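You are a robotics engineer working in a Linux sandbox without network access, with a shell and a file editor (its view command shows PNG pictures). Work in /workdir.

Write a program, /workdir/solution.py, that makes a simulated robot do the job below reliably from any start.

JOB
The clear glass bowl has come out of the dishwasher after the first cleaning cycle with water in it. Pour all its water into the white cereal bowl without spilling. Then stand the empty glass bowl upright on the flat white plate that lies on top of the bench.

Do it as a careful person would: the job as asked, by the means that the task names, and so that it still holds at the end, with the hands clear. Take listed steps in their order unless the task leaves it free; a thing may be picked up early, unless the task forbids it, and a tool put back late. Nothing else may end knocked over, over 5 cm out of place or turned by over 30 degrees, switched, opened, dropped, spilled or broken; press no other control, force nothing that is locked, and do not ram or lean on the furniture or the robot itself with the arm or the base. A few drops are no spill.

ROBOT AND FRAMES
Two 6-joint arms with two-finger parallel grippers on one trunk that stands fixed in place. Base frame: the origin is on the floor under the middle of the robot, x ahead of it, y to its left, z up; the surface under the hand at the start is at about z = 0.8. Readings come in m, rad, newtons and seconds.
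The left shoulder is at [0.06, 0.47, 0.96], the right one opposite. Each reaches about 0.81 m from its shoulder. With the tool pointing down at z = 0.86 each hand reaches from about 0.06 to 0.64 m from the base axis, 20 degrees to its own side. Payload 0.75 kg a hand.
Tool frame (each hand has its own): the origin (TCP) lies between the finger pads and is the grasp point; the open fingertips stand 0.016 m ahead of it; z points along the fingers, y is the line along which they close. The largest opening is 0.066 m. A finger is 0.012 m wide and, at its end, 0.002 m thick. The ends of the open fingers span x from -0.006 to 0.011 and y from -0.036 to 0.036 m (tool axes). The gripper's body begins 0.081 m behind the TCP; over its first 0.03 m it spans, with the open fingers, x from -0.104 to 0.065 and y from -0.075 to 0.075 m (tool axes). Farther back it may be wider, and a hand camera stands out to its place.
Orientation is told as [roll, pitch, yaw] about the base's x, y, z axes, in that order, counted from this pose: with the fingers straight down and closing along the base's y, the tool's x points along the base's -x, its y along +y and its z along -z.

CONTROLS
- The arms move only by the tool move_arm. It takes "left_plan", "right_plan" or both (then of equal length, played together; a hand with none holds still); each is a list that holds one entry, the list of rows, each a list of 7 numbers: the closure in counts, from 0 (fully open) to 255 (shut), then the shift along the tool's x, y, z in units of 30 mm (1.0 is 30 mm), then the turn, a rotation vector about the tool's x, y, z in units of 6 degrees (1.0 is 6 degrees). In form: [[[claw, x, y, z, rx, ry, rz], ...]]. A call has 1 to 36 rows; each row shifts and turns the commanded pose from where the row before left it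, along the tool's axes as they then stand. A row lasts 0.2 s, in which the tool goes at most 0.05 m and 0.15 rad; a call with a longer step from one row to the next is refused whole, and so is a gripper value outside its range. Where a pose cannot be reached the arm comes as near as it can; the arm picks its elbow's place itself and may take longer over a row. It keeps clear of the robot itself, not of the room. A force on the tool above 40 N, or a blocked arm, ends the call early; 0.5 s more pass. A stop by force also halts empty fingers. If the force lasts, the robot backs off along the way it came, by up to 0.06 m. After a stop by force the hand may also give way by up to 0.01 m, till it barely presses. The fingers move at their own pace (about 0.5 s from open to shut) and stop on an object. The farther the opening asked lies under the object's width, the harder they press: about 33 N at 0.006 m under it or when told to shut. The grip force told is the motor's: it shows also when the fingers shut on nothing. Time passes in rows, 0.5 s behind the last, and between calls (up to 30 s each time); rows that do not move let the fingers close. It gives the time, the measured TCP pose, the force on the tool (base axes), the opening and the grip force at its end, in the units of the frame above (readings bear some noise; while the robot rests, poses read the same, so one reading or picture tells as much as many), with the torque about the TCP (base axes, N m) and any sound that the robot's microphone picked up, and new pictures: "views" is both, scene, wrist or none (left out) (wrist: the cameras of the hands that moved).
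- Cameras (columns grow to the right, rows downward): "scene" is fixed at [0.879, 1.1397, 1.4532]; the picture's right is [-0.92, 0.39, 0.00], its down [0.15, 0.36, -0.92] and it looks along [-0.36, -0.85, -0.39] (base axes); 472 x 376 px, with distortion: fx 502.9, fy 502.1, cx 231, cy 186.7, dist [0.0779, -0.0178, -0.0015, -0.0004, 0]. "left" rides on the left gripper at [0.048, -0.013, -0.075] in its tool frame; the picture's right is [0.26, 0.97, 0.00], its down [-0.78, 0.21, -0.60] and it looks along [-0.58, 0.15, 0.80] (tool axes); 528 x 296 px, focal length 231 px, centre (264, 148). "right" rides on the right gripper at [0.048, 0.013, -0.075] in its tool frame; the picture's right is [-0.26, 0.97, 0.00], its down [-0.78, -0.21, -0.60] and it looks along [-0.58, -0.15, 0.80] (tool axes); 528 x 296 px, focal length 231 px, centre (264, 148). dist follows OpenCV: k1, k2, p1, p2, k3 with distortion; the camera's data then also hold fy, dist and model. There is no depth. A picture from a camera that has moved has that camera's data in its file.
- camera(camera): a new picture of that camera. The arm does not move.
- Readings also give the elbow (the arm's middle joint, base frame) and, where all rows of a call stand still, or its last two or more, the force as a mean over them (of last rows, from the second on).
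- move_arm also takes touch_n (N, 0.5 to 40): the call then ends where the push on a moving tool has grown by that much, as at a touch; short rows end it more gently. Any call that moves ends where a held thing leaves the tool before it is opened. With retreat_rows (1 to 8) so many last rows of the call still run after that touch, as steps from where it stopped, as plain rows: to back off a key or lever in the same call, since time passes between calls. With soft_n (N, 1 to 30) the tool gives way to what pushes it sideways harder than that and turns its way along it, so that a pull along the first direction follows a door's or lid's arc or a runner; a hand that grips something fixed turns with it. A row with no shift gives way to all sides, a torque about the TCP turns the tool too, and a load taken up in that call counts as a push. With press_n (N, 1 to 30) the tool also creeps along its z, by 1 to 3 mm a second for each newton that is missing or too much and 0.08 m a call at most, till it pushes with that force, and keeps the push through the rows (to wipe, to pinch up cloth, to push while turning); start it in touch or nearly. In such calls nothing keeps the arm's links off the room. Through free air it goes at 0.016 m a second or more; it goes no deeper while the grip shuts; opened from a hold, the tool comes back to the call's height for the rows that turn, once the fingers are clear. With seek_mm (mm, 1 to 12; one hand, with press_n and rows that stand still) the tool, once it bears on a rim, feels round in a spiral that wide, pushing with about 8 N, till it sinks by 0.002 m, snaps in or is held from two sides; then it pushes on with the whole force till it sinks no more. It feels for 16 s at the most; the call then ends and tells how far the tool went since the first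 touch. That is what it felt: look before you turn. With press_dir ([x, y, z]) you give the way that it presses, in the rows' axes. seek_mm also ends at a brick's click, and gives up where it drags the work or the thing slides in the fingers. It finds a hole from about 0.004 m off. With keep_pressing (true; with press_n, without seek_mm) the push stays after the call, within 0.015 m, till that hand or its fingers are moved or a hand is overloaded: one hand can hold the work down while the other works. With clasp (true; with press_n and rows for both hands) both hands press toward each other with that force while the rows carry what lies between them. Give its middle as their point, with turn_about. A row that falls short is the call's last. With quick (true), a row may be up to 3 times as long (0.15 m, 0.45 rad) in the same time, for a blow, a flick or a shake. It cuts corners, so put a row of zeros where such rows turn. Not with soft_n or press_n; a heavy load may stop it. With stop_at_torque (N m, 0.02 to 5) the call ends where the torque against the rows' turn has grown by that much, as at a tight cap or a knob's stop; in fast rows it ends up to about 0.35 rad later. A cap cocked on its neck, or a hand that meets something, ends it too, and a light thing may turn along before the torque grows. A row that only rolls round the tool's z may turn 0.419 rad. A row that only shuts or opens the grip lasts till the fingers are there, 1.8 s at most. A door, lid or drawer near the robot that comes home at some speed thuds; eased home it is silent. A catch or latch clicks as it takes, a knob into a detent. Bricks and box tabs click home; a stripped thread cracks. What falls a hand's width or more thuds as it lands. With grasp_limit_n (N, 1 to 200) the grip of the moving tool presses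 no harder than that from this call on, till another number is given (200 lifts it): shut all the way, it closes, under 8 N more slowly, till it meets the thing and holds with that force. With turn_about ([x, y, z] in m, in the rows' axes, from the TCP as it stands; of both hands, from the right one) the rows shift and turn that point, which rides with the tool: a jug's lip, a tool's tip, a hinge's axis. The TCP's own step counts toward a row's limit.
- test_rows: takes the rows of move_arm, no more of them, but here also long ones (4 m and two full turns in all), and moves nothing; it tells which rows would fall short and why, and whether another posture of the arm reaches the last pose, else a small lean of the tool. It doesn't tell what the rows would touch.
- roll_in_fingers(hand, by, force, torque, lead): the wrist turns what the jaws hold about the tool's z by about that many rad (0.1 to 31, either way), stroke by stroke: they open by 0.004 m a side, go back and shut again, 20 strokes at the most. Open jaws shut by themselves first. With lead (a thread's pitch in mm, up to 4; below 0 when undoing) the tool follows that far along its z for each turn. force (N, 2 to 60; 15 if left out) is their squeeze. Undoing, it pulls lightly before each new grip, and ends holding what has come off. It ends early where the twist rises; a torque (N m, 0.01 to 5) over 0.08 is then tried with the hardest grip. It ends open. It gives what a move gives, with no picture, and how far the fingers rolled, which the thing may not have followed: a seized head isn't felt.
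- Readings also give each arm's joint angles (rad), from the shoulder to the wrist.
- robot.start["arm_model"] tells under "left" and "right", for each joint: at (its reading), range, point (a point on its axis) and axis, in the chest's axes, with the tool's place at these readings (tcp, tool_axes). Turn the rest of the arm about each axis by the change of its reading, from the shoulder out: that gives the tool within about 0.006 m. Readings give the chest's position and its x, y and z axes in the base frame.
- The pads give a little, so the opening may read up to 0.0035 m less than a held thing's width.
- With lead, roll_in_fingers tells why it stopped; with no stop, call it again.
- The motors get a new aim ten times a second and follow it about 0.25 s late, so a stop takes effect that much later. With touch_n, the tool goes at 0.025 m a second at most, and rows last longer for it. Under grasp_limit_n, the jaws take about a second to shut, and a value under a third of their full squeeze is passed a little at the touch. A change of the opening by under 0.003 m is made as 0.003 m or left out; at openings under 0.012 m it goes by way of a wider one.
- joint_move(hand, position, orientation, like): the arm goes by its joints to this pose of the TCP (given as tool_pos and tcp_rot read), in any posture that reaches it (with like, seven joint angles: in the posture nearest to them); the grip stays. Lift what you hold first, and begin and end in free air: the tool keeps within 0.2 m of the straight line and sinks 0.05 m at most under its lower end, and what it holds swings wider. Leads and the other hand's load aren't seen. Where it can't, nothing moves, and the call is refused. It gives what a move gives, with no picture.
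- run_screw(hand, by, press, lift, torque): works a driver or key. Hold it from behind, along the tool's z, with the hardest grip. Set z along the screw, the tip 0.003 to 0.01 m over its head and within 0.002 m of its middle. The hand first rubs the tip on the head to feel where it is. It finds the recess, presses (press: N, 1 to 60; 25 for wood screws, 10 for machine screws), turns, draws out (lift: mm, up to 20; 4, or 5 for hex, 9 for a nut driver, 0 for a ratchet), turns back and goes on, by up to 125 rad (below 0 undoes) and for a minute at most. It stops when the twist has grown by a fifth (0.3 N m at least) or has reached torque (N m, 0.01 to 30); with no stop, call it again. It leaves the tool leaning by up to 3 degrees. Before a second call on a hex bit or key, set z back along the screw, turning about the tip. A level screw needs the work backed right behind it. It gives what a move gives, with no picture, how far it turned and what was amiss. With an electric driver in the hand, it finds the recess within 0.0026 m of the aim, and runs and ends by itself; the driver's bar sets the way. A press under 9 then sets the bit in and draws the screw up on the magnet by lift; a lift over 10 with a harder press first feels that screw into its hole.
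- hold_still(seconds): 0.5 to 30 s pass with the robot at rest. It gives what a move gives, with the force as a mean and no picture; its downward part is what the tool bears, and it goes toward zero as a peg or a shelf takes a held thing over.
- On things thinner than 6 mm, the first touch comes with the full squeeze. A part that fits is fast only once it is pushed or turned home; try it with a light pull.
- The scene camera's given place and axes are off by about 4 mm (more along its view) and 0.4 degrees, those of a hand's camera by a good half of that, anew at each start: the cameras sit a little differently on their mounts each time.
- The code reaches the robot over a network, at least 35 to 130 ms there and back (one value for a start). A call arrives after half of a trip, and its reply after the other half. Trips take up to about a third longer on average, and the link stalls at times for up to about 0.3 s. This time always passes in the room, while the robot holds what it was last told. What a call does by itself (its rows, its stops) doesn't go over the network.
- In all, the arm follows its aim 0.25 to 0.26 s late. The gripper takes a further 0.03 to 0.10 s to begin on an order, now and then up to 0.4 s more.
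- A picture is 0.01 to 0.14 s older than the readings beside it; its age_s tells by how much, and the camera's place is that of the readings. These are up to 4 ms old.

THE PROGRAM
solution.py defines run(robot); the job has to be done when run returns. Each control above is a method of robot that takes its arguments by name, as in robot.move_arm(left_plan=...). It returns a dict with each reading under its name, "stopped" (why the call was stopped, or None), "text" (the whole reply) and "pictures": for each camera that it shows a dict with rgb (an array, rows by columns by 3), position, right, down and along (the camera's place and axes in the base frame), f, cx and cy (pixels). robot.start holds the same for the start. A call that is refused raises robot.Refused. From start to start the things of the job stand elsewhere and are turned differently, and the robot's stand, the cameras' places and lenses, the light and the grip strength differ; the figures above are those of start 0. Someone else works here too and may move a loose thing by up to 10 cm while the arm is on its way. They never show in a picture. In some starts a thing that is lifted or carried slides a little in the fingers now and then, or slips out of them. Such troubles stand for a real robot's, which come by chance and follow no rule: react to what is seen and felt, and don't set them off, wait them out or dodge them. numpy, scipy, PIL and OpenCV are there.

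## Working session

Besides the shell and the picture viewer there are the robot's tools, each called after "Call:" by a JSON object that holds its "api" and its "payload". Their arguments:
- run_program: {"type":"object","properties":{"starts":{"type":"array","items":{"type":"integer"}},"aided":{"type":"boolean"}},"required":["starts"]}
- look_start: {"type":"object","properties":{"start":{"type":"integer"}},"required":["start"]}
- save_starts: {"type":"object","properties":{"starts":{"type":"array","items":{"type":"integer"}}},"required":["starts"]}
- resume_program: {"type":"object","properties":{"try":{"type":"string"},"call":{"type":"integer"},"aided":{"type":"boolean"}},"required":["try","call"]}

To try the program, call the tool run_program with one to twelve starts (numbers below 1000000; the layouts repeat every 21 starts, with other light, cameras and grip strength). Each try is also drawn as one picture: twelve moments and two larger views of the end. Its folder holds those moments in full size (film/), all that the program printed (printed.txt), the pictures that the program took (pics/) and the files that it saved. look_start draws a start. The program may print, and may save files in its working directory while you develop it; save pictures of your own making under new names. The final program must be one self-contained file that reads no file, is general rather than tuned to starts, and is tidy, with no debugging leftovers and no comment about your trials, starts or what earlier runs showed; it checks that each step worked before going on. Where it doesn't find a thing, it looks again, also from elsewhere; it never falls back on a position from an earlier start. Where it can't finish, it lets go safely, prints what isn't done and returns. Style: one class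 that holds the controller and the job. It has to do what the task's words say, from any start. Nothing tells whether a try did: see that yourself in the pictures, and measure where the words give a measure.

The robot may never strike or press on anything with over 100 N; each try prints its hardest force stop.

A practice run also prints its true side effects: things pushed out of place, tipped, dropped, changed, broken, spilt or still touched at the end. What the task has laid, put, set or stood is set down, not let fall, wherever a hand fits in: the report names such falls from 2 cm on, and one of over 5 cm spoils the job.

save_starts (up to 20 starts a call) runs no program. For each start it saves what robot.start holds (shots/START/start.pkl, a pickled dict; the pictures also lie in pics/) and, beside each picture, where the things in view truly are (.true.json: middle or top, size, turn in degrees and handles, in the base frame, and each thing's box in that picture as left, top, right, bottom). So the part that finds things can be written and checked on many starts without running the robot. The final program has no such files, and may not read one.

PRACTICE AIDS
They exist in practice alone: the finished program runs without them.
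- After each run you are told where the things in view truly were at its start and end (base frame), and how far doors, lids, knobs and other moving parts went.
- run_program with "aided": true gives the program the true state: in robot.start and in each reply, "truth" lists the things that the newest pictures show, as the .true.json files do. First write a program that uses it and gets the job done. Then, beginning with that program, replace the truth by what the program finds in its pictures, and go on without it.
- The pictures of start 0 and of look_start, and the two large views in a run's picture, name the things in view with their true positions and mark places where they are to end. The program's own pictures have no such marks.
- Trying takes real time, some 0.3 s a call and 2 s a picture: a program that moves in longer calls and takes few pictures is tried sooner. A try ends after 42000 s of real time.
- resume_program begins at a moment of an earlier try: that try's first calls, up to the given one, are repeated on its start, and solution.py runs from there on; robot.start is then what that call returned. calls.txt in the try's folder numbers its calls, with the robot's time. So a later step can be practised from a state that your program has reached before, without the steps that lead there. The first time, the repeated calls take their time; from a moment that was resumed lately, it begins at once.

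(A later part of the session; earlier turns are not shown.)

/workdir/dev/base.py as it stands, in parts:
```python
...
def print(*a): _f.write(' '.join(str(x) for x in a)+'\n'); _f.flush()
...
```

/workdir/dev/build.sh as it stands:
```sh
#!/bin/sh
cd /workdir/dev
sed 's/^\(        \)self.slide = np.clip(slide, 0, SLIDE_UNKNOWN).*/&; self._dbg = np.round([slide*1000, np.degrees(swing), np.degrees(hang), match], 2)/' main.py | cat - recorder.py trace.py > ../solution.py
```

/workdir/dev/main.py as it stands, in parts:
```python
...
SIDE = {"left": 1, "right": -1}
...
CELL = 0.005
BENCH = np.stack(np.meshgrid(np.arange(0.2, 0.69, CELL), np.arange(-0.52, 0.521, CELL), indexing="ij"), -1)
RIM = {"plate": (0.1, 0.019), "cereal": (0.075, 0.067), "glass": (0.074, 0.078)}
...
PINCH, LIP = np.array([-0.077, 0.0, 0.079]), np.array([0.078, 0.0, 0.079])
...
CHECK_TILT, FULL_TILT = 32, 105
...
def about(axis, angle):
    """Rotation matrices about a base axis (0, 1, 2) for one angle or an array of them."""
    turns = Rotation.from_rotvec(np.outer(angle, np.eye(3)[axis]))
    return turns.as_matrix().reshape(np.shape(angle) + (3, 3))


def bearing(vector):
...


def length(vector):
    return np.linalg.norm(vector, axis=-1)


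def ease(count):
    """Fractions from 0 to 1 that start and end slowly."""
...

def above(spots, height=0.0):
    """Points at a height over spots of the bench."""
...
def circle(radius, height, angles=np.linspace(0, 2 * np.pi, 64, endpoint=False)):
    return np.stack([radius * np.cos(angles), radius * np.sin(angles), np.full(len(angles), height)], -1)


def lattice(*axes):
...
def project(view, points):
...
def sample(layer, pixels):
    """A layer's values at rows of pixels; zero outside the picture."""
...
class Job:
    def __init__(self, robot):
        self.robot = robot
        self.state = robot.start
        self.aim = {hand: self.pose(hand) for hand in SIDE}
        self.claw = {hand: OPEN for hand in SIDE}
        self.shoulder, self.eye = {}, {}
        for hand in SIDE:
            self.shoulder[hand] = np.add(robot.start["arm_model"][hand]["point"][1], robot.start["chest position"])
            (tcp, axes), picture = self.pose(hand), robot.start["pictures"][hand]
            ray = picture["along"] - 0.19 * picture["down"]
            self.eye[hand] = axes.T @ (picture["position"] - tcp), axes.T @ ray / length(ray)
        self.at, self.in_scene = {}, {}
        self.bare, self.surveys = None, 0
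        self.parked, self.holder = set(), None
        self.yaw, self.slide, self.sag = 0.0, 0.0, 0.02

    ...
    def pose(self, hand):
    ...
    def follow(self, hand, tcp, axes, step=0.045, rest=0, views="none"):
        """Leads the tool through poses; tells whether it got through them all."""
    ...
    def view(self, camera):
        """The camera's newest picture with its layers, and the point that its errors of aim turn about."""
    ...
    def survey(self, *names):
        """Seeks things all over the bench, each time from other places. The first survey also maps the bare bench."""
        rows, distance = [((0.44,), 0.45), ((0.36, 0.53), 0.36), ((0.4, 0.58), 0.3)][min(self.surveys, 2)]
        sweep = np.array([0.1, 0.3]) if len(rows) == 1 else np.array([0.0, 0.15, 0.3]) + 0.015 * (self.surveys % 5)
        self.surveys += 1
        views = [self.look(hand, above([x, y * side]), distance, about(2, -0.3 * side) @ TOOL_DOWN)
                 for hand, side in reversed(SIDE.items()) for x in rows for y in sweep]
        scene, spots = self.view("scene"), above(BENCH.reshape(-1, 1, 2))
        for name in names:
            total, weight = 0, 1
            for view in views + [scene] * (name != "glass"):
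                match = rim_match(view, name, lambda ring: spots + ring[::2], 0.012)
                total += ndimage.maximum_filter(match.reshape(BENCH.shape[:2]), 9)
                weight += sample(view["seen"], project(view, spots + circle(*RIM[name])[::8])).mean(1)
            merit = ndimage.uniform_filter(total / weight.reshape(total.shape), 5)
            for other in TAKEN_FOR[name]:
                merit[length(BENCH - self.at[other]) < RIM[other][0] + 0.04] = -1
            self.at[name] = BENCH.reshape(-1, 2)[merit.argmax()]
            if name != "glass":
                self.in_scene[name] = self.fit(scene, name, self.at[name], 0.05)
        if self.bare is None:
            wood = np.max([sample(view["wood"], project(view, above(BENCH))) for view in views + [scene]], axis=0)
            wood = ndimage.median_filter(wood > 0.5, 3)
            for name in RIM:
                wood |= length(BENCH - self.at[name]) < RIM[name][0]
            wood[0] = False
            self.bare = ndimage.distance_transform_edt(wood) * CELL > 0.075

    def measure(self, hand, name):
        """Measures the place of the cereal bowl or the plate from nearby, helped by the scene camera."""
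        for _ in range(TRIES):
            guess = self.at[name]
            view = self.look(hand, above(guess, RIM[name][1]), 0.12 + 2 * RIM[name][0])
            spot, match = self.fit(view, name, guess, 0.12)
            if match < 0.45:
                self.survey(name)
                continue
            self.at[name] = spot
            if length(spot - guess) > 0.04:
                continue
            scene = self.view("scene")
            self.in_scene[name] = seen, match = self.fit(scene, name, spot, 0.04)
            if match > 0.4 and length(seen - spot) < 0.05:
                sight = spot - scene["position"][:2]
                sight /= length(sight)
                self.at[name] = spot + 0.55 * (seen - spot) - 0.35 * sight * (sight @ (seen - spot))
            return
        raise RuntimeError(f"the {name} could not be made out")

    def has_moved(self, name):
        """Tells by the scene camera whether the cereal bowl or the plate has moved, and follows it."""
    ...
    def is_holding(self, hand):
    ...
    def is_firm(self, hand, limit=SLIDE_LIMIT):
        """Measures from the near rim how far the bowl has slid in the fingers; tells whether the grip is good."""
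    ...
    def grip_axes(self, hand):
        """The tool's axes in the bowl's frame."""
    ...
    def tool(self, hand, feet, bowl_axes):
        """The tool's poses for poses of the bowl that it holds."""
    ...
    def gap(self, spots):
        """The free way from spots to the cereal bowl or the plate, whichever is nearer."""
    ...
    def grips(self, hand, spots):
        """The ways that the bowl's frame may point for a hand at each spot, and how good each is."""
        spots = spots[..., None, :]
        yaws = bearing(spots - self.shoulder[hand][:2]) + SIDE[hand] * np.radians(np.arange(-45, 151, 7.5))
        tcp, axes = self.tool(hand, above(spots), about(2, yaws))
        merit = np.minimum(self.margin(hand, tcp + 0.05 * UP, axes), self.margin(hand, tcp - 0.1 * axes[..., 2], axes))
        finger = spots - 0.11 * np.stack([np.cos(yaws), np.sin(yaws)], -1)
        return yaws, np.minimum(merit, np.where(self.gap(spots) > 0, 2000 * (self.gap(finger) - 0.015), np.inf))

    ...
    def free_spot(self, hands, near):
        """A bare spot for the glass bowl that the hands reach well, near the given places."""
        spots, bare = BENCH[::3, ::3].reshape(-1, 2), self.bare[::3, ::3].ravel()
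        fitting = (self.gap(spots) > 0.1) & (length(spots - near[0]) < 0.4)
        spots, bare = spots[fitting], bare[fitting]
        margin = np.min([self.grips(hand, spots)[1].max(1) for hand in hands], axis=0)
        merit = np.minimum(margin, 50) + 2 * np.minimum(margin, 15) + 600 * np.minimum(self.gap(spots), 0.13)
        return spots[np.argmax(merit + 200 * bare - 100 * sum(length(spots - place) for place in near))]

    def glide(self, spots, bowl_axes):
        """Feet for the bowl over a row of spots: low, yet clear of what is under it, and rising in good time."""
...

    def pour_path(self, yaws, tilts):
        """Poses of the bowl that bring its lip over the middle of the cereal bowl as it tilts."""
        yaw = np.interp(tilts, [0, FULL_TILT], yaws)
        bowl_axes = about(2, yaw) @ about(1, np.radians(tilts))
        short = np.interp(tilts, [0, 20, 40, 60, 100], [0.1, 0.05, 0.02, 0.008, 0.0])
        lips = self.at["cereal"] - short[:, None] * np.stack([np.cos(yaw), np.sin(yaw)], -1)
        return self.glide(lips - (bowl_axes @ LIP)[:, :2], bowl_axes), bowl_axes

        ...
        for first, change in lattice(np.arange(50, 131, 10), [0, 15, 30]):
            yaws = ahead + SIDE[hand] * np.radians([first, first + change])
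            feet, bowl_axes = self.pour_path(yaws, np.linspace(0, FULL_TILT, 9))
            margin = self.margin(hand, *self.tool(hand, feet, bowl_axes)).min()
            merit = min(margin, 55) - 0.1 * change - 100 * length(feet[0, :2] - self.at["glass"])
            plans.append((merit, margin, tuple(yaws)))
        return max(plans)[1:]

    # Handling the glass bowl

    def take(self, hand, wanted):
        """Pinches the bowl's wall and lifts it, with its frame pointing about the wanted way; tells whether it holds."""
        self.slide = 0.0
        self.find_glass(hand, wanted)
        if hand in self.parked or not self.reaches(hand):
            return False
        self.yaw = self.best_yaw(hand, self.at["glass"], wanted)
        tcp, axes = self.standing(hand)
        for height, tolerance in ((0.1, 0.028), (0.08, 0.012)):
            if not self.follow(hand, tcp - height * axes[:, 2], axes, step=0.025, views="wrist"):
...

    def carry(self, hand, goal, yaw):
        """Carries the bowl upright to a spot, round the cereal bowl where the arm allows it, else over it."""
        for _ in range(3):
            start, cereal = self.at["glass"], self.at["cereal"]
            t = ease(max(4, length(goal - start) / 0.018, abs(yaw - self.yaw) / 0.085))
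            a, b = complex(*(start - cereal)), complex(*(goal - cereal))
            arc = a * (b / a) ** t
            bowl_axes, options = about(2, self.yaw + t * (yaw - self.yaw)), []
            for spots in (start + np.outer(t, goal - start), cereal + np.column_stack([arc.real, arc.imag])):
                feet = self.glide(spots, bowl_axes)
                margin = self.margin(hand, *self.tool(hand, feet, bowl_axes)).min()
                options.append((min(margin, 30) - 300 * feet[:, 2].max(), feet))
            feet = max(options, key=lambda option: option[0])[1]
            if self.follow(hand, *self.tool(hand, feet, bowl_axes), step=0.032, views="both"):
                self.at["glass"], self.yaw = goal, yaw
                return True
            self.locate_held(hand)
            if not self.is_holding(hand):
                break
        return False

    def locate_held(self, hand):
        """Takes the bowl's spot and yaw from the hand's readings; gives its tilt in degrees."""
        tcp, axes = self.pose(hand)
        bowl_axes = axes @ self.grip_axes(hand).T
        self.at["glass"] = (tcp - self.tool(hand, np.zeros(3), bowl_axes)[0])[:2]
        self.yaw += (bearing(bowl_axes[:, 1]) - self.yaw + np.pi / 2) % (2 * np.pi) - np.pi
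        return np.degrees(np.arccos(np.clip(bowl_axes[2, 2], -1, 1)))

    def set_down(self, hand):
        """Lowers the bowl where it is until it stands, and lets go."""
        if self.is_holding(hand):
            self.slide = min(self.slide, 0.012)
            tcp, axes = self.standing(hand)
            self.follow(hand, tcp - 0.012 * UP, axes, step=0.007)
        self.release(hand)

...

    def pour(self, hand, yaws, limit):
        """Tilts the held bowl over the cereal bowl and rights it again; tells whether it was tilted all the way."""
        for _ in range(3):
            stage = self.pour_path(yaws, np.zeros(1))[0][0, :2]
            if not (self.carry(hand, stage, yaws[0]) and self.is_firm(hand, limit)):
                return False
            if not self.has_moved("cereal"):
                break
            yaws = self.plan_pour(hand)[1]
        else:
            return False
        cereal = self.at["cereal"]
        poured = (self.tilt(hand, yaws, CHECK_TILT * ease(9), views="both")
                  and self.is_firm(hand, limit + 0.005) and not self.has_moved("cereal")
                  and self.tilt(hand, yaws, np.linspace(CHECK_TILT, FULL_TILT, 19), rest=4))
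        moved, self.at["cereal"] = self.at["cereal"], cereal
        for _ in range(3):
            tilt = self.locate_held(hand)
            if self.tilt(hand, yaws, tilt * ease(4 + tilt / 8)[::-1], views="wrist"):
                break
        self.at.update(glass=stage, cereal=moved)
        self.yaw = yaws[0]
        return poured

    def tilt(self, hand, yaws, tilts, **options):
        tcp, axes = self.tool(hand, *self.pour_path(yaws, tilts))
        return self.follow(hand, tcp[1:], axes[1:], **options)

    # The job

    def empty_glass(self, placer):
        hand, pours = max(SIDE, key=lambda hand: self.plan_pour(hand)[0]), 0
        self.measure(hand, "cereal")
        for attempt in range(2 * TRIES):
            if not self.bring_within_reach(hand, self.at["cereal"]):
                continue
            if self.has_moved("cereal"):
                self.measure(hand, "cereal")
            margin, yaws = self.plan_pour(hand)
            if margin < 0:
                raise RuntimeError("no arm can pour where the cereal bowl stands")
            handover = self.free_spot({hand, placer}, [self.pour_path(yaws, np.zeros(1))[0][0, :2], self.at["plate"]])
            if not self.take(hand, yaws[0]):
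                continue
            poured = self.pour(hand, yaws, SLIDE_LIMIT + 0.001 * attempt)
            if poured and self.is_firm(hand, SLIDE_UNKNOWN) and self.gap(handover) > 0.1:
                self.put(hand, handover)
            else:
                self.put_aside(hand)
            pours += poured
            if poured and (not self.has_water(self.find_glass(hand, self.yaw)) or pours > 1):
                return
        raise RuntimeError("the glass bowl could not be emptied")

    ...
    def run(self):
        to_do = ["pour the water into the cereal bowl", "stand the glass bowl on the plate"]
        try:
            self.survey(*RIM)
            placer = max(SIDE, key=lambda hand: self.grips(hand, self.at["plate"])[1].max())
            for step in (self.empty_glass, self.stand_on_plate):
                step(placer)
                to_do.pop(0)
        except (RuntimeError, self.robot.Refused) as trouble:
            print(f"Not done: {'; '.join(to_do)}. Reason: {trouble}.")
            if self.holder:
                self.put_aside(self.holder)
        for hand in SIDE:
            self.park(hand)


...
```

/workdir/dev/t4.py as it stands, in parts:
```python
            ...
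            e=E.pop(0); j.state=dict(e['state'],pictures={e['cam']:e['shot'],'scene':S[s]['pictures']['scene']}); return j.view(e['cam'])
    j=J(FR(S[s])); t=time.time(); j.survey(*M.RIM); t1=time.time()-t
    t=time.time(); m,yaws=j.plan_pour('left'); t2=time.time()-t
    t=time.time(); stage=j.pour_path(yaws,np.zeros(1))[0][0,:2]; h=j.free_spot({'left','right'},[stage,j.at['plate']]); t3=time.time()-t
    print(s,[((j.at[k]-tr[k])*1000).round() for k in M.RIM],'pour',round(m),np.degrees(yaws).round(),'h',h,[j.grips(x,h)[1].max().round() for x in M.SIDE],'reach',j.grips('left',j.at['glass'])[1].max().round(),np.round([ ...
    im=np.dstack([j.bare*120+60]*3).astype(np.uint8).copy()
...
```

```bash
cd /workdir/dev; cat > ed.py <<'EOF'
class Ed:
    def __init__(e,f='/workdir/dev/main.py'): e.f=f; e.s=open(f).read()
    def sub(e,old,new):
        assert e.s.count(old)==1,(e.s.count(old),old)
        e.s=e.s.replace(old,new)
    def between(e,a,b,new):
        i=e.s.index(a); k=e.s.index(b,i) if b else len(e.s)
        e.s=e.s[:i]+new+e.s[k:]
    def save(e):
        open(e.f,'w').write(e.s)
        for n,l in enumerate(e.s.split('\n'),1):
            if len(l)>120: print('LONG',n,l)
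EOF
python3 - <<'EOF'
from ed import Ed
e=Ed()
e.sub('''Seeks things all over the bench, each time from other places. The first survey also maps the bare bench.''','''Seeks things all over the bench, each time from other places; gives the views, the scene camera's last.''')
e.between('''        if self.bare is None:''','    def measure(','''        return views + [scene]

    def map_bench(self, views):
        """Finds the bench's front edge, and where nothing but the things of the job would be in the bowl's way."""
        wood = np.array([sample(view["wood"], project(view, above(BENCH))) > 0.5 for view in views])
        wood = ndimage.median_filter(wood, (1, 3, 3))
        self.front = np.median(BENCH[wood[-1].argmax(0), 0, 0])
        clear = wood.any(0) | (BENCH[..., 0] < self.front + 0.03)
        for name in RIM:
            clear |= length(BENCH - self.at[name]) < RIM[name][0] + 0.05
        self.bare = (ndimage.distance_transform_edt(clear) * CELL > 0.08) & (BENCH[..., 0] > self.front + 0.05)

''')
e.sub('''self.bare, self.surveys = None, 0''','''self.front, self.bare, self.surveys = None, None, 0''')
e.sub('''            self.survey(*RIM)
''','''            self.map_bench(self.survey(*RIM))
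''')
e.sub('''        merit = np.minimum(margin, 50) + 2 * np.minimum(margin, 15) + 600 * np.minimum(self.gap(spots), 0.13)
        return spots[np.argmax(merit + 200 * bare - 100 * sum(length(spots - place) for place in near))]
''','''        room = np.minimum(self.gap(spots), 0.13) + np.minimum(spots[:, 0] - self.front, 0.11)
        merit = np.minimum(margin, 50) + 2 * np.minimum(margin, 15) + 600 * room + 200 * bare
        return spots[np.argmax(merit - 100 * sum(length(spots - place) for place in near))]
''')
e.between('    def pour_path(','    # Handling the glass','''    def pour_path(self, plan, tilts):
        """Poses of the bowl that bring its lip over the middle of the cereal bowl as it tilts.

        A plan gives the bowl's yaw when upright and at full tilt, and how far round the cereal bowl it starts.
        """
        yaw = np.interp(tilts, [0, FULL_TILT], plan[:2])
        round_by = plan[2] * np.cos(np.interp(tilts, [0, 24], [0, np.pi / 2])) ** 2
        back = np.interp(tilts, [0, 20, 40, 60, 100], [0.1, 0.05, 0.02, 0.008, 0.0])
        back += (about(1, np.radians(tilts)) @ LIP)[:, 0]
        bowl_axes = about(2, yaw) @ about(1, np.radians(tilts))
        return self.glide(self.at["cereal"] - back[:, None] * heading(yaw + round_by), bowl_axes), bowl_axes

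    def pour_start(self, plan):
        return self.pour_path(plan, np.zeros(1))[0][0, :2]

    def plan_pour(self, hand):
        """The arm's margin for the best pour and its plan. A good pour starts over the bench, near the glass bowl."""
        options, ahead = [], bearing(self.at["cereal"] - self.shoulder[hand][:2])
        for first, change, round_by in lattice(np.arange(50, 121, 10), [0, 15, 30], np.arange(0, 76, 15)):
            plan = SIDE[hand] * np.radians([first, first + change, round_by]) + [ahead, ahead, 0]
            feet, bowl_axes = self.pour_path(plan, np.array([0, 8, 16, 24, 40, 60, 80, FULL_TILT]))
            margin = self.margin(hand, *self.tool(hand, feet, bowl_axes)).min()
            merit = min(margin, 60) + min(margin, 30) + 600 * min(feet[0, 0] - self.front, 0.07)
            merit -= 0.1 * change + 0.3 * round_by + 100 * length(feet[0, :2] - self.at["glass"])
            options.append((merit, margin, tuple(plan)))
        return max(options)[1:]

''')
e.sub('''def length(vector):''','''def heading(angle):
    return np.stack([np.cos(angle), np.sin(angle)], -1)


def length(vector):''')
e.sub('''finger = spots - 0.11 * np.stack([np.cos(yaws), np.sin(yaws)], -1)''','''finger = spots - 0.11 * heading(yaws)''')
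e.sub('''    return np.stack([radius * np.cos(angles), radius * np.sin(angles), np.full(len(angles), height)], -1)''','''    return np.insert(radius * heading(angles), 2, height, axis=-1)''')
e.between('    def carry(self','    def locate_held','''    def carry(self, hand, goal, yaw):
        """Carries the bowl upright and low to a spot; tells whether it got there."""
        for _ in range(3):
            start = self.at["glass"]
            t = ease(max(4, length(goal - start) / 0.018, abs(yaw - self.yaw) / 0.085))
            bowl_axes = about(2, self.yaw + t * (yaw - self.yaw))
            feet = self.glide(start + np.outer(t, goal - start), bowl_axes)
            if self.follow(hand, *self.tool(hand, feet, bowl_axes), step=0.032, views="both"):
                self.at["glass"], self.yaw = goal, yaw
                return True
            self.locate_held(hand)
            if not self.is_holding(hand):
                break
        return False

''')
e.between('    def pour(self','    # The job','''    def pour(self, hand, plan, limit):
        """Tilts the held bowl over the cereal bowl and rights it again; tells whether it was tilted all the way."""
        for _ in range(3):
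            if not (self.carry(hand, self.pour_start(plan), plan[0]) and self.is_firm(hand, limit)):
                return False
            if not self.has_moved("cereal"):
                break
            plan = self.plan_pour(hand)[1]
        else:
            return False
        rows = 9 + 10 * abs(plan[2])
        begin = self.tool(hand, *self.pour_path(plan, CHECK_TILT * ease(rows)))
        finish = self.tool(hand, *self.pour_path(plan, np.linspace(CHECK_TILT, FULL_TILT, 19)))
        path = [np.concatenate([first, second[1:]]) for first, second in zip(begin, finish)]
        poured = (self.follow(hand, *begin, views="both")
                  and self.is_firm(hand, limit + 0.005) and not self.has_moved("cereal")
                  and self.follow(hand, *finish, rest=4))
        self.retrace(hand, *path)
        return poured

    def retrace(self, hand, tcp, axes):
        """Goes back to the start of a path from the pose of it that the tool is nearest to."""
        for _ in range(3):
            nearest = length((axes - self.aim[hand][1]).reshape(-1, 9)).argmin()
            if self.follow(hand, tcp[nearest::-1], axes[nearest::-1], views="wrist"):
                return

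''')
e.between('    def locate_held','    def set_down','''    def locate_held(self, hand):
        """Takes the upright bowl's spot and yaw from the hand's readings."""
        tcp, axes = self.pose(hand)
        bowl_axes = axes @ self.grip_axes(hand).T
        self.at["glass"] = (tcp - self.tool(hand, np.zeros(3), bowl_axes)[0])[:2]
        self.yaw += bearing(bowl_axes[:, 0] @ about(2, self.yaw))

''')
e.sub('''            margin, yaws = self.plan_pour(hand)''','''            margin, plan = self.plan_pour(hand)''')
e.sub('''[self.pour_path(yaws, np.zeros(1))[0][0, :2], self.at["plate"]]''','''[self.pour_start(plan), self.at["plate"]]''')
e.sub('''self.take(hand, yaws[0])''','''self.take(hand, plan[0])''')
e.sub('''self.pour(hand, yaws, SLIDE''','''self.pour(hand, plan, SLIDE''')
e.sub('''Pinches the bowl's wall and lifts it, with its frame pointing about the wanted way; tells whether it holds.''','''Pinches the bowl's wall, at about the wanted yaw, and lifts it; tells whether the grip is good.''')
e.save()
EOF
sed -i 's/j.survey(\*M.RIM)/j.map_bench(j.survey(*M.RIM))/; s/stage=j.pour_path(yaws,np.zeros(1))\[0\]\[0,:2\]/stage=j.pour_start(yaws)/; s/np.round(\[t1,t2,t3\],2))/np.round([t1,t2,t3],2),j.front,stage-[j.front,0])/' t4.py; python3 t4.py
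```

```text
0 [array([-17.,  21.]), array([ 2., -5.]), array([-1., -5.])] pour 64 [59. 59.  0.] h [0.44  0.005] [np.float64(86.0), np.float64(88.0)] reach 96.0 [1.64 0.05 0.04] 0.2900000000000001 [0.118 0.148]
1 [array([6., 3.]), array([14., 14.]), array([-2., 10.])] pour 62 [ 4. 34. 75.] h [ 0.395 -0.1  ] [np.float64(53.0), np.float64(99.0)] reach 82.0 [1.64 0.05 0.03] 0.2750000000000001 [ 0.056 -0.02 ]
2 [array([-14.,  -1.]), array([5., 3.]), array([-18.,  -2.])] pour 62 [86. 86.  0.] h [0.35  0.095] [np.float64(100.0), np.float64(77.0)] reach 108.0 [1.75 0.05 0.03] 0.23000000000000004 [0.097 0.167]
3 [array([  2., -15.]), array([11., -8.]), array([-15., -10.])] pour 67 [69. 69.  0.] h [0.425 0.05 ] [np.float64(87.0), np.float64(77.0)] reach 88.0 [1.87 0.06 0.05] 0.2850000000000001 [0.107 0.154]
4 [array([-25.,   3.]), array([11.,  9.]), array([ 0., 19.])] pour 59 [ 6. 36. 45.] h [ 0.335 -0.115] [np.float64(67.0), np.float64(105.0)] reach 87.0 [1.8  0.05 0.03] 0.22500000000000003 [ 0.073 -0.008]
5 [array([ 8., -4.]), array([  2., -19.]), array([-7.,  8.])] pour 64 [68. 68.  0.] h [ 0.35 -0.01] [np.float64(88.0), np.float64(93.0)] reach 79.0 [1.68 0.04 0.03] 0.22500000000000003 [0.084 0.11 ]
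6 [array([ 13., -12.]), array([  2., -14.]), array([-15., -13.])] pour 52 [15. 45. 60.] h [ 0.44  -0.055] [np.float64(66.0), np.float64(88.0)] reach 84.0 [1.59 0.05 0.03] 0.3250000000000001 [0.094 0.013]
7 [array([ 7., -1.]), array([21., -4.]), array([-1.,  9.])] pour 62 [56. 56. 15.] h [0.455 0.035] [np.float64(83.0), np.float64(72.0)] reach 77.0 [1.58 0.04 0.03] 0.33500000000000013 [0.072 0.122]
8 [array([ -1., -12.]), array([ 8., 12.]), array([-11.,   3.])] pour 80 [70. 70.  0.] h [ 0.41 -0.04] [np.float64(83.0), np.float64(86.0)] reach 87.0 [1.47 0.04 0.04] 0.2700000000000001 [0.108 0.163]
9 [array([  0., -12.]), array([  1., -20.]), array([ 0., -1.])] pour 64 [47. 47.  0.] h [0.35 0.02] [np.float64(92.0), np.float64(85.0)] reach 82.0 [1.46 0.04 0.03] 0.23000000000000004 [0.11  0.084]
10 [array([ 18., -19.]), array([ 0., 12.]), array([ 22., -13.])] pour 64 [15. 45. 60.] h [ 0.365 -0.1  ] [np.float64(67.0), np.float64(101.0)] reach 67.0 [1.53 0.04 0.03] 0.23500000000000004 [ 0.089 -0.012]
11 [array([ 8., 13.]), array([-4.,  4.]), array([-19.,  10.])] pour 60 [37. 67. 15.] h [ 0.41 -0.01] [np.float64(84.0), np.float64(82.0)] reach 35.0 [1.48 0.04 0.03] 0.2950000000000001 [0.081 0.055]
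12 [array([ 2., 13.]), array([-16.,  -8.]), array([-22., -10.])] pour 64 [ 4. 34. 60.] h [ 0.35  -0.085] [np.float64(79.0), np.float64(102.0)] reach 83.0 [1.46 0.04 0.02] 0.23000000000000004 [ 0.077 -0.025]
13 [array([-24.,  -3.]), array([-1.,  2.]), array([-26.,  10.])] pour 62 [57. 57.  0.] h [ 0.395 -0.07 ] [np.float64(76.0), np.float64(97.0)] reach 87.0 [1.48 0.04 0.04] 0.2750000000000001 [0.094 0.15 ]
14 [array([7., 3.]), array([2., 1.]), array([-30.,  26.])] pour 87 [78. 78.  0.] h [0.44  0.065] [np.float64(86.0), np.float64(57.0)] reach 93.0 [1.46 0.04 0.03] 0.3200000000000001 [0.087 0.211]
16 [array([-5., 10.]), array([-22.,  -4.]), array([-49.,  -3.])] pour 81 [40. 55. 15.] h [0.395 0.02 ] [np.float64(88.0), np.float64(84.0)] reach 83.0 [1.46 0.04 0.03] 0.2850000000000001 [0.072 0.09 ]
18 [array([-2., -4.]), array([-11.,   1.]), array([13.,  1.])] pour 60 [19. 49. 75.] h [ 0.41  -0.085] [np.float64(57.0), np.float64(98.0)] reach 82.0 [1.47 0.04 0.03] 0.2800000000000001 [0.113 0.018]
20 [array([ 28., -21.]), array([-6.,  5.]), array([ 5., -3.])] pour 35 [-9. 21. 75.] h [ 0.365 -0.13 ] [np.float64(40.0), np.float64(79.0)] reach -35.0 [1.48 0.04 0.02] 0.25000000000000006 [-0.013 -0.112]
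```

View /workdir/dev/o.png

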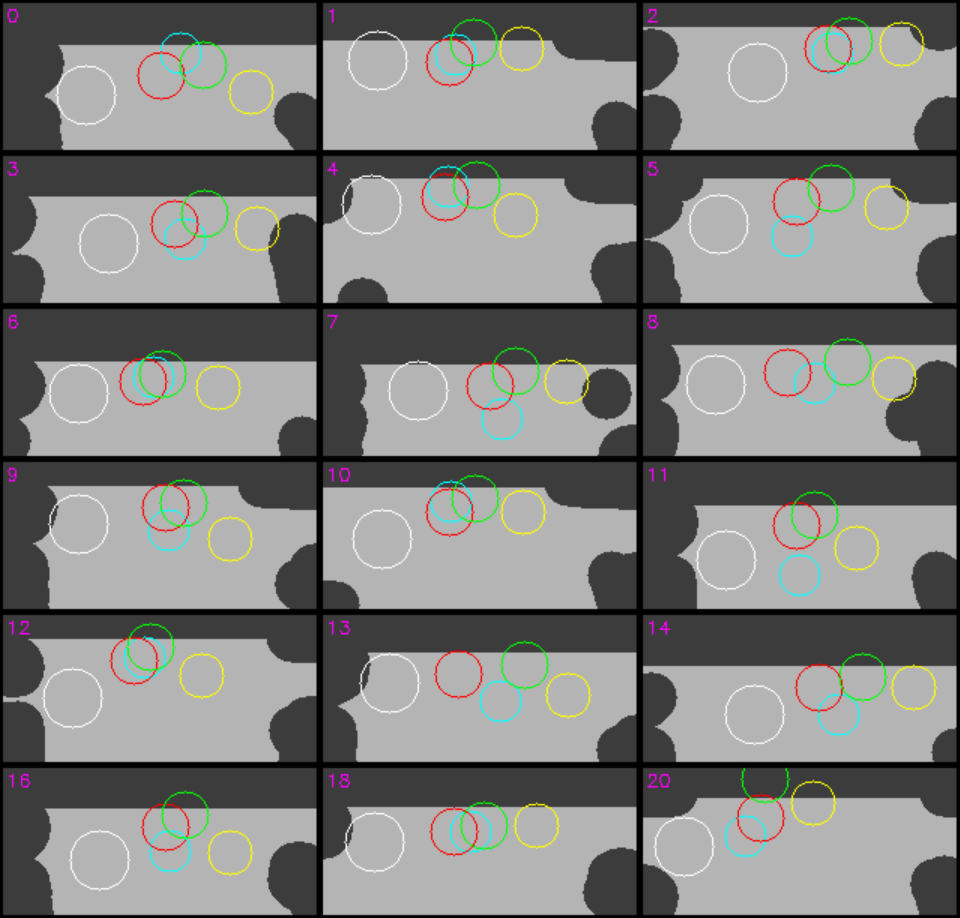

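```bash
cd /workdir/dev; python3 - <<'EOF'
from ed import Ed
e=Ed()
e.sub('''            merit = min(margin, 60) + min(margin, 30) + 600 * min(feet[0, 0] - self.front, 0.07)
            merit -= 0.1 * change + 0.3 * round_by + 100 * length(feet[0, :2] - self.at["glass"])
''','''            merit = min(margin, 52) + min(margin, 35) + np.minimum(feet[:4, 0] - self.front, 0.07) @ [400, 150, 150, 0]
            merit -= 0.1 * change + 0.3 * round_by + 100 * length(feet[0, :2] - self.at["glass"])
''')
e.sub('''np.minimum(feet[:4, 0] - self.front, 0.07) @ [400, 150, 150, 0]''','''np.minimum(feet[:3, 0] - self.front, 0.07) @ [400, 150, 300]''')
e.save()
EOF
python3 t4.py | sed 's/\[array.*pour/pour/; s/np.float64//g'; ./build.sh
```

```text
0 pour 64 [59. 59.  0.] h [0.44  0.005] [(86.0), (88.0)] reach 96.0 [1.56 0.05 0.04] 0.2900000000000001 [0.118 0.148]
1 pour 46 [14. 44. 75.] h [ 0.395 -0.1  ] [(53.0), (99.0)] reach 82.0 [1.52 0.04 0.03] 0.2750000000000001 [ 0.087 -0.023]
2 pour 62 [86. 86.  0.] h [0.35  0.095] [(100.0), (77.0)] reach 108.0 [1.49 0.04 0.03] 0.23000000000000004 [0.097 0.167]
3 pour 67 [69. 69.  0.] h [0.425 0.05 ] [(87.0), (77.0)] reach 88.0 [1.51 0.05 0.03] 0.2850000000000001 [0.107 0.154]
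4 pour 51 [16. 46. 45.] h [ 0.335 -0.115] [(67.0), (105.0)] reach 87.0 [1.53 0.04 0.03] 0.22500000000000003 [ 0.098 -0.025]
5 pour 64 [68. 68.  0.] h [ 0.35 -0.01] [(88.0), (93.0)] reach 79.0 [1.48 0.04 0.03] 0.22500000000000003 [0.084 0.11 ]
6 pour 52 [15. 45. 60.] h [ 0.44  -0.055] [(66.0), (88.0)] reach 84.0 [1.47 0.05 0.03] 0.3250000000000001 [0.094 0.013]
7 pour 52 [66. 81.  0.] h [0.455 0.035] [(83.0), (72.0)] reach 77.0 [1.49 0.04 0.04] 0.33500000000000013 [0.058 0.127]
8 pour 80 [70. 70.  0.] h [ 0.41 -0.04] [(83.0), (86.0)] reach 87.0 [1.49 0.04 0.04] 0.2700000000000001 [0.108 0.163]
9 pour 64 [47. 47.  0.] h [0.35 0.02] [(92.0), (85.0)] reach 82.0 [1.54 0.04 0.03] 0.23000000000000004 [0.11  0.084]
10 pour 50 [25. 55. 45.] h [ 0.365 -0.115] [(54.0), (105.0)] reach 67.0 [1.49 0.04 0.03] 0.23500000000000004 [ 0.074 -0.007]
11 pour 51 [47. 62.  0.] h [ 0.41 -0.01] [(84.0), (82.0)] reach 35.0 [1.53 0.04 0.03] 0.2950000000000001 [0.069 0.065]
12 pour 56 [24. 39. 30.] h [ 0.35  -0.085] [(79.0), (102.0)] reach 83.0 [1.51 0.05 0.03] 0.23000000000000004 [ 0.051 -0.009]
13 pour 55 [67. 67.  0.] h [0.395 0.095] [(95.0), (57.0)] reach 87.0 [1.48 0.04 0.04] 0.2750000000000001 [0.121 0.136]
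14 pour 87 [78. 78.  0.] h [0.44  0.065] [(86.0), (57.0)] reach 93.0 [1.46 0.04 0.03] 0.3200000000000001 [0.087 0.211]
16 pour 58 [40. 55. 30.] h [0.41  0.035] [(87.0), (82.0)] reach 83.0 [1.48 0.04 0.03] 0.2850000000000001 [0.113 0.068]
18 pour 60 [19. 49. 75.] h [ 0.41  -0.085] [(57.0), (98.0)] reach 82.0 [1.6  0.05 0.04] 0.2800000000000001 [0.113 0.018]
20 pour 35 [-9. 21. 75.] h [ 0.365 -0.13 ] [(40.0), (79.0)] reach -35.0 [1.64 0.04 0.02] 0.25000000000000006 [-0.013 -0.112]
```

Call:
{"api": "run_program", "payload": {"starts": [0,1,20], "aided": true}}

```text
start 0: the program ran to its end; ended at 84 s after 42 calls; force stops 0; side effects: none; picture: runs/010_start0/film.png
truly, at the start (base frame, m): glass bowl middle [0.366, 0.075, 0.84], turned 41.0 degrees; used cereal bowl middle [0.498, 0.305, 0.834], turned -93.0 degrees; side plate middle [0.507, -0.241, 0.81], turned -47.0 degrees
truly, at the end (base frame, m): glass bowl middle [0.508, -0.241, 0.846], turned -71.0 degrees; used cereal bowl middle [0.498, 0.305, 0.834], turned -93.0 degrees; side plate middle [0.507, -0.241, 0.81], turned -47.0 degrees; used mug middle [0.4, -0.468, 0.847], turned -90.0 degrees
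truly, parts that move: right bench drawer slides from 0 (shut) to 420 (open) mm: 0 at the start, 0 to 0 on the way, 0 at the end; spray bottle trigger turns from 0 (shut) to 20 (open) degrees: -0 at the start, -0 to -0 on the way, -0 at the end; kitchen scale tare button slides from 0 (shut) to 2 (open) mm: -0 at the start, -0 to -0 on the way, -0 at the end

start 1: the program ran to its end; ended at 96 s after 42 calls; force stops 0; side effects: none; picture: runs/010_start1/film.png
truly, at the start (base frame, m): glass bowl middle [0.372, -0.08, 0.84], turned 175.0 degrees; used cereal bowl middle [0.351, 0.141, 0.834], turned 162.0 degrees; side plate middle [0.394, -0.338, 0.81], turned 50.0 degrees; used mug middle [0.4, -0.568, 0.847], turned -90.0 degrees
truly, at the end (base frame, m): glass bowl middle [0.386, -0.343, 0.846], turned 68.0 degrees; used cereal bowl middle [0.351, 0.141, 0.834], turned 162.0 degrees; side plate middle [0.394, -0.338, 0.81], turned 50.0 degrees; used mug middle [0.4, -0.568, 0.847], turned -90.0 degrees
truly, parts that move: left bench drawer slides from 0 (shut) to 420 (open) mm: 0 at the start, 0 to 0 on the way, 0 at the end; right bench drawer slides from 0 (shut) to 420 (open) mm: 0 at the start, 0 to 0 on the way, 0 at the end; kitchen scale tare button slides from 0 (shut) to 2 (open) mm: -0 at the start, -0 to -0 on the way, -0 at the end

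start 20: the program ran to its end; ended at 254 s after 123 calls; force stops 0; side effects: spilled 14 ml or g; used bowl was pushed out of place; something was spilt; picture: runs/010_start20/film.png
truly, at the start (base frame, m): glass bowl middle [0.43, -0.177, 0.84], turned -90.0 degrees; used cereal bowl middle [0.316, 0.045, 0.834], turned -105.0 degrees; side plate middle [0.462, -0.384, 0.81], turned -4.0 degrees; measuring cup middle [0.574, 0.457, 0.828], turned -125.0 degrees; used mug middle [0.35, -0.568, 0.847], turned -90.0 degrees
truly, at the end (base frame, m): glass bowl middle [0.468, -0.401, 0.846], turned 118.0 degrees; used cereal bowl middle [0.349, 0.167, 0.834], turned -172.0 degrees; side plate middle [0.462, -0.384, 0.81], turned -4.0 degrees; used mug middle [0.35, -0.568, 0.847], turned -90.0 degrees
truly, parts that move: kitchen scale tare button slides from 0 (shut) to 2 (open) mm: -0 at the start, -0 to -0 on the way, -0 at the end; spray bottle trigger turns from 0 (shut) to 20 (open) degrees: -0 at the start, -0 to -0 on the way, -0 at the end; right bench drawer slides from 0 (shut) to 420 (open) mm: 0 at the start, 0 to 0 on the way, 0 at the end; left bench drawer slides from 0 (shut) to 420 (open) mm: 0 at the start, 0 to 0 on the way, 0 at the end
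```

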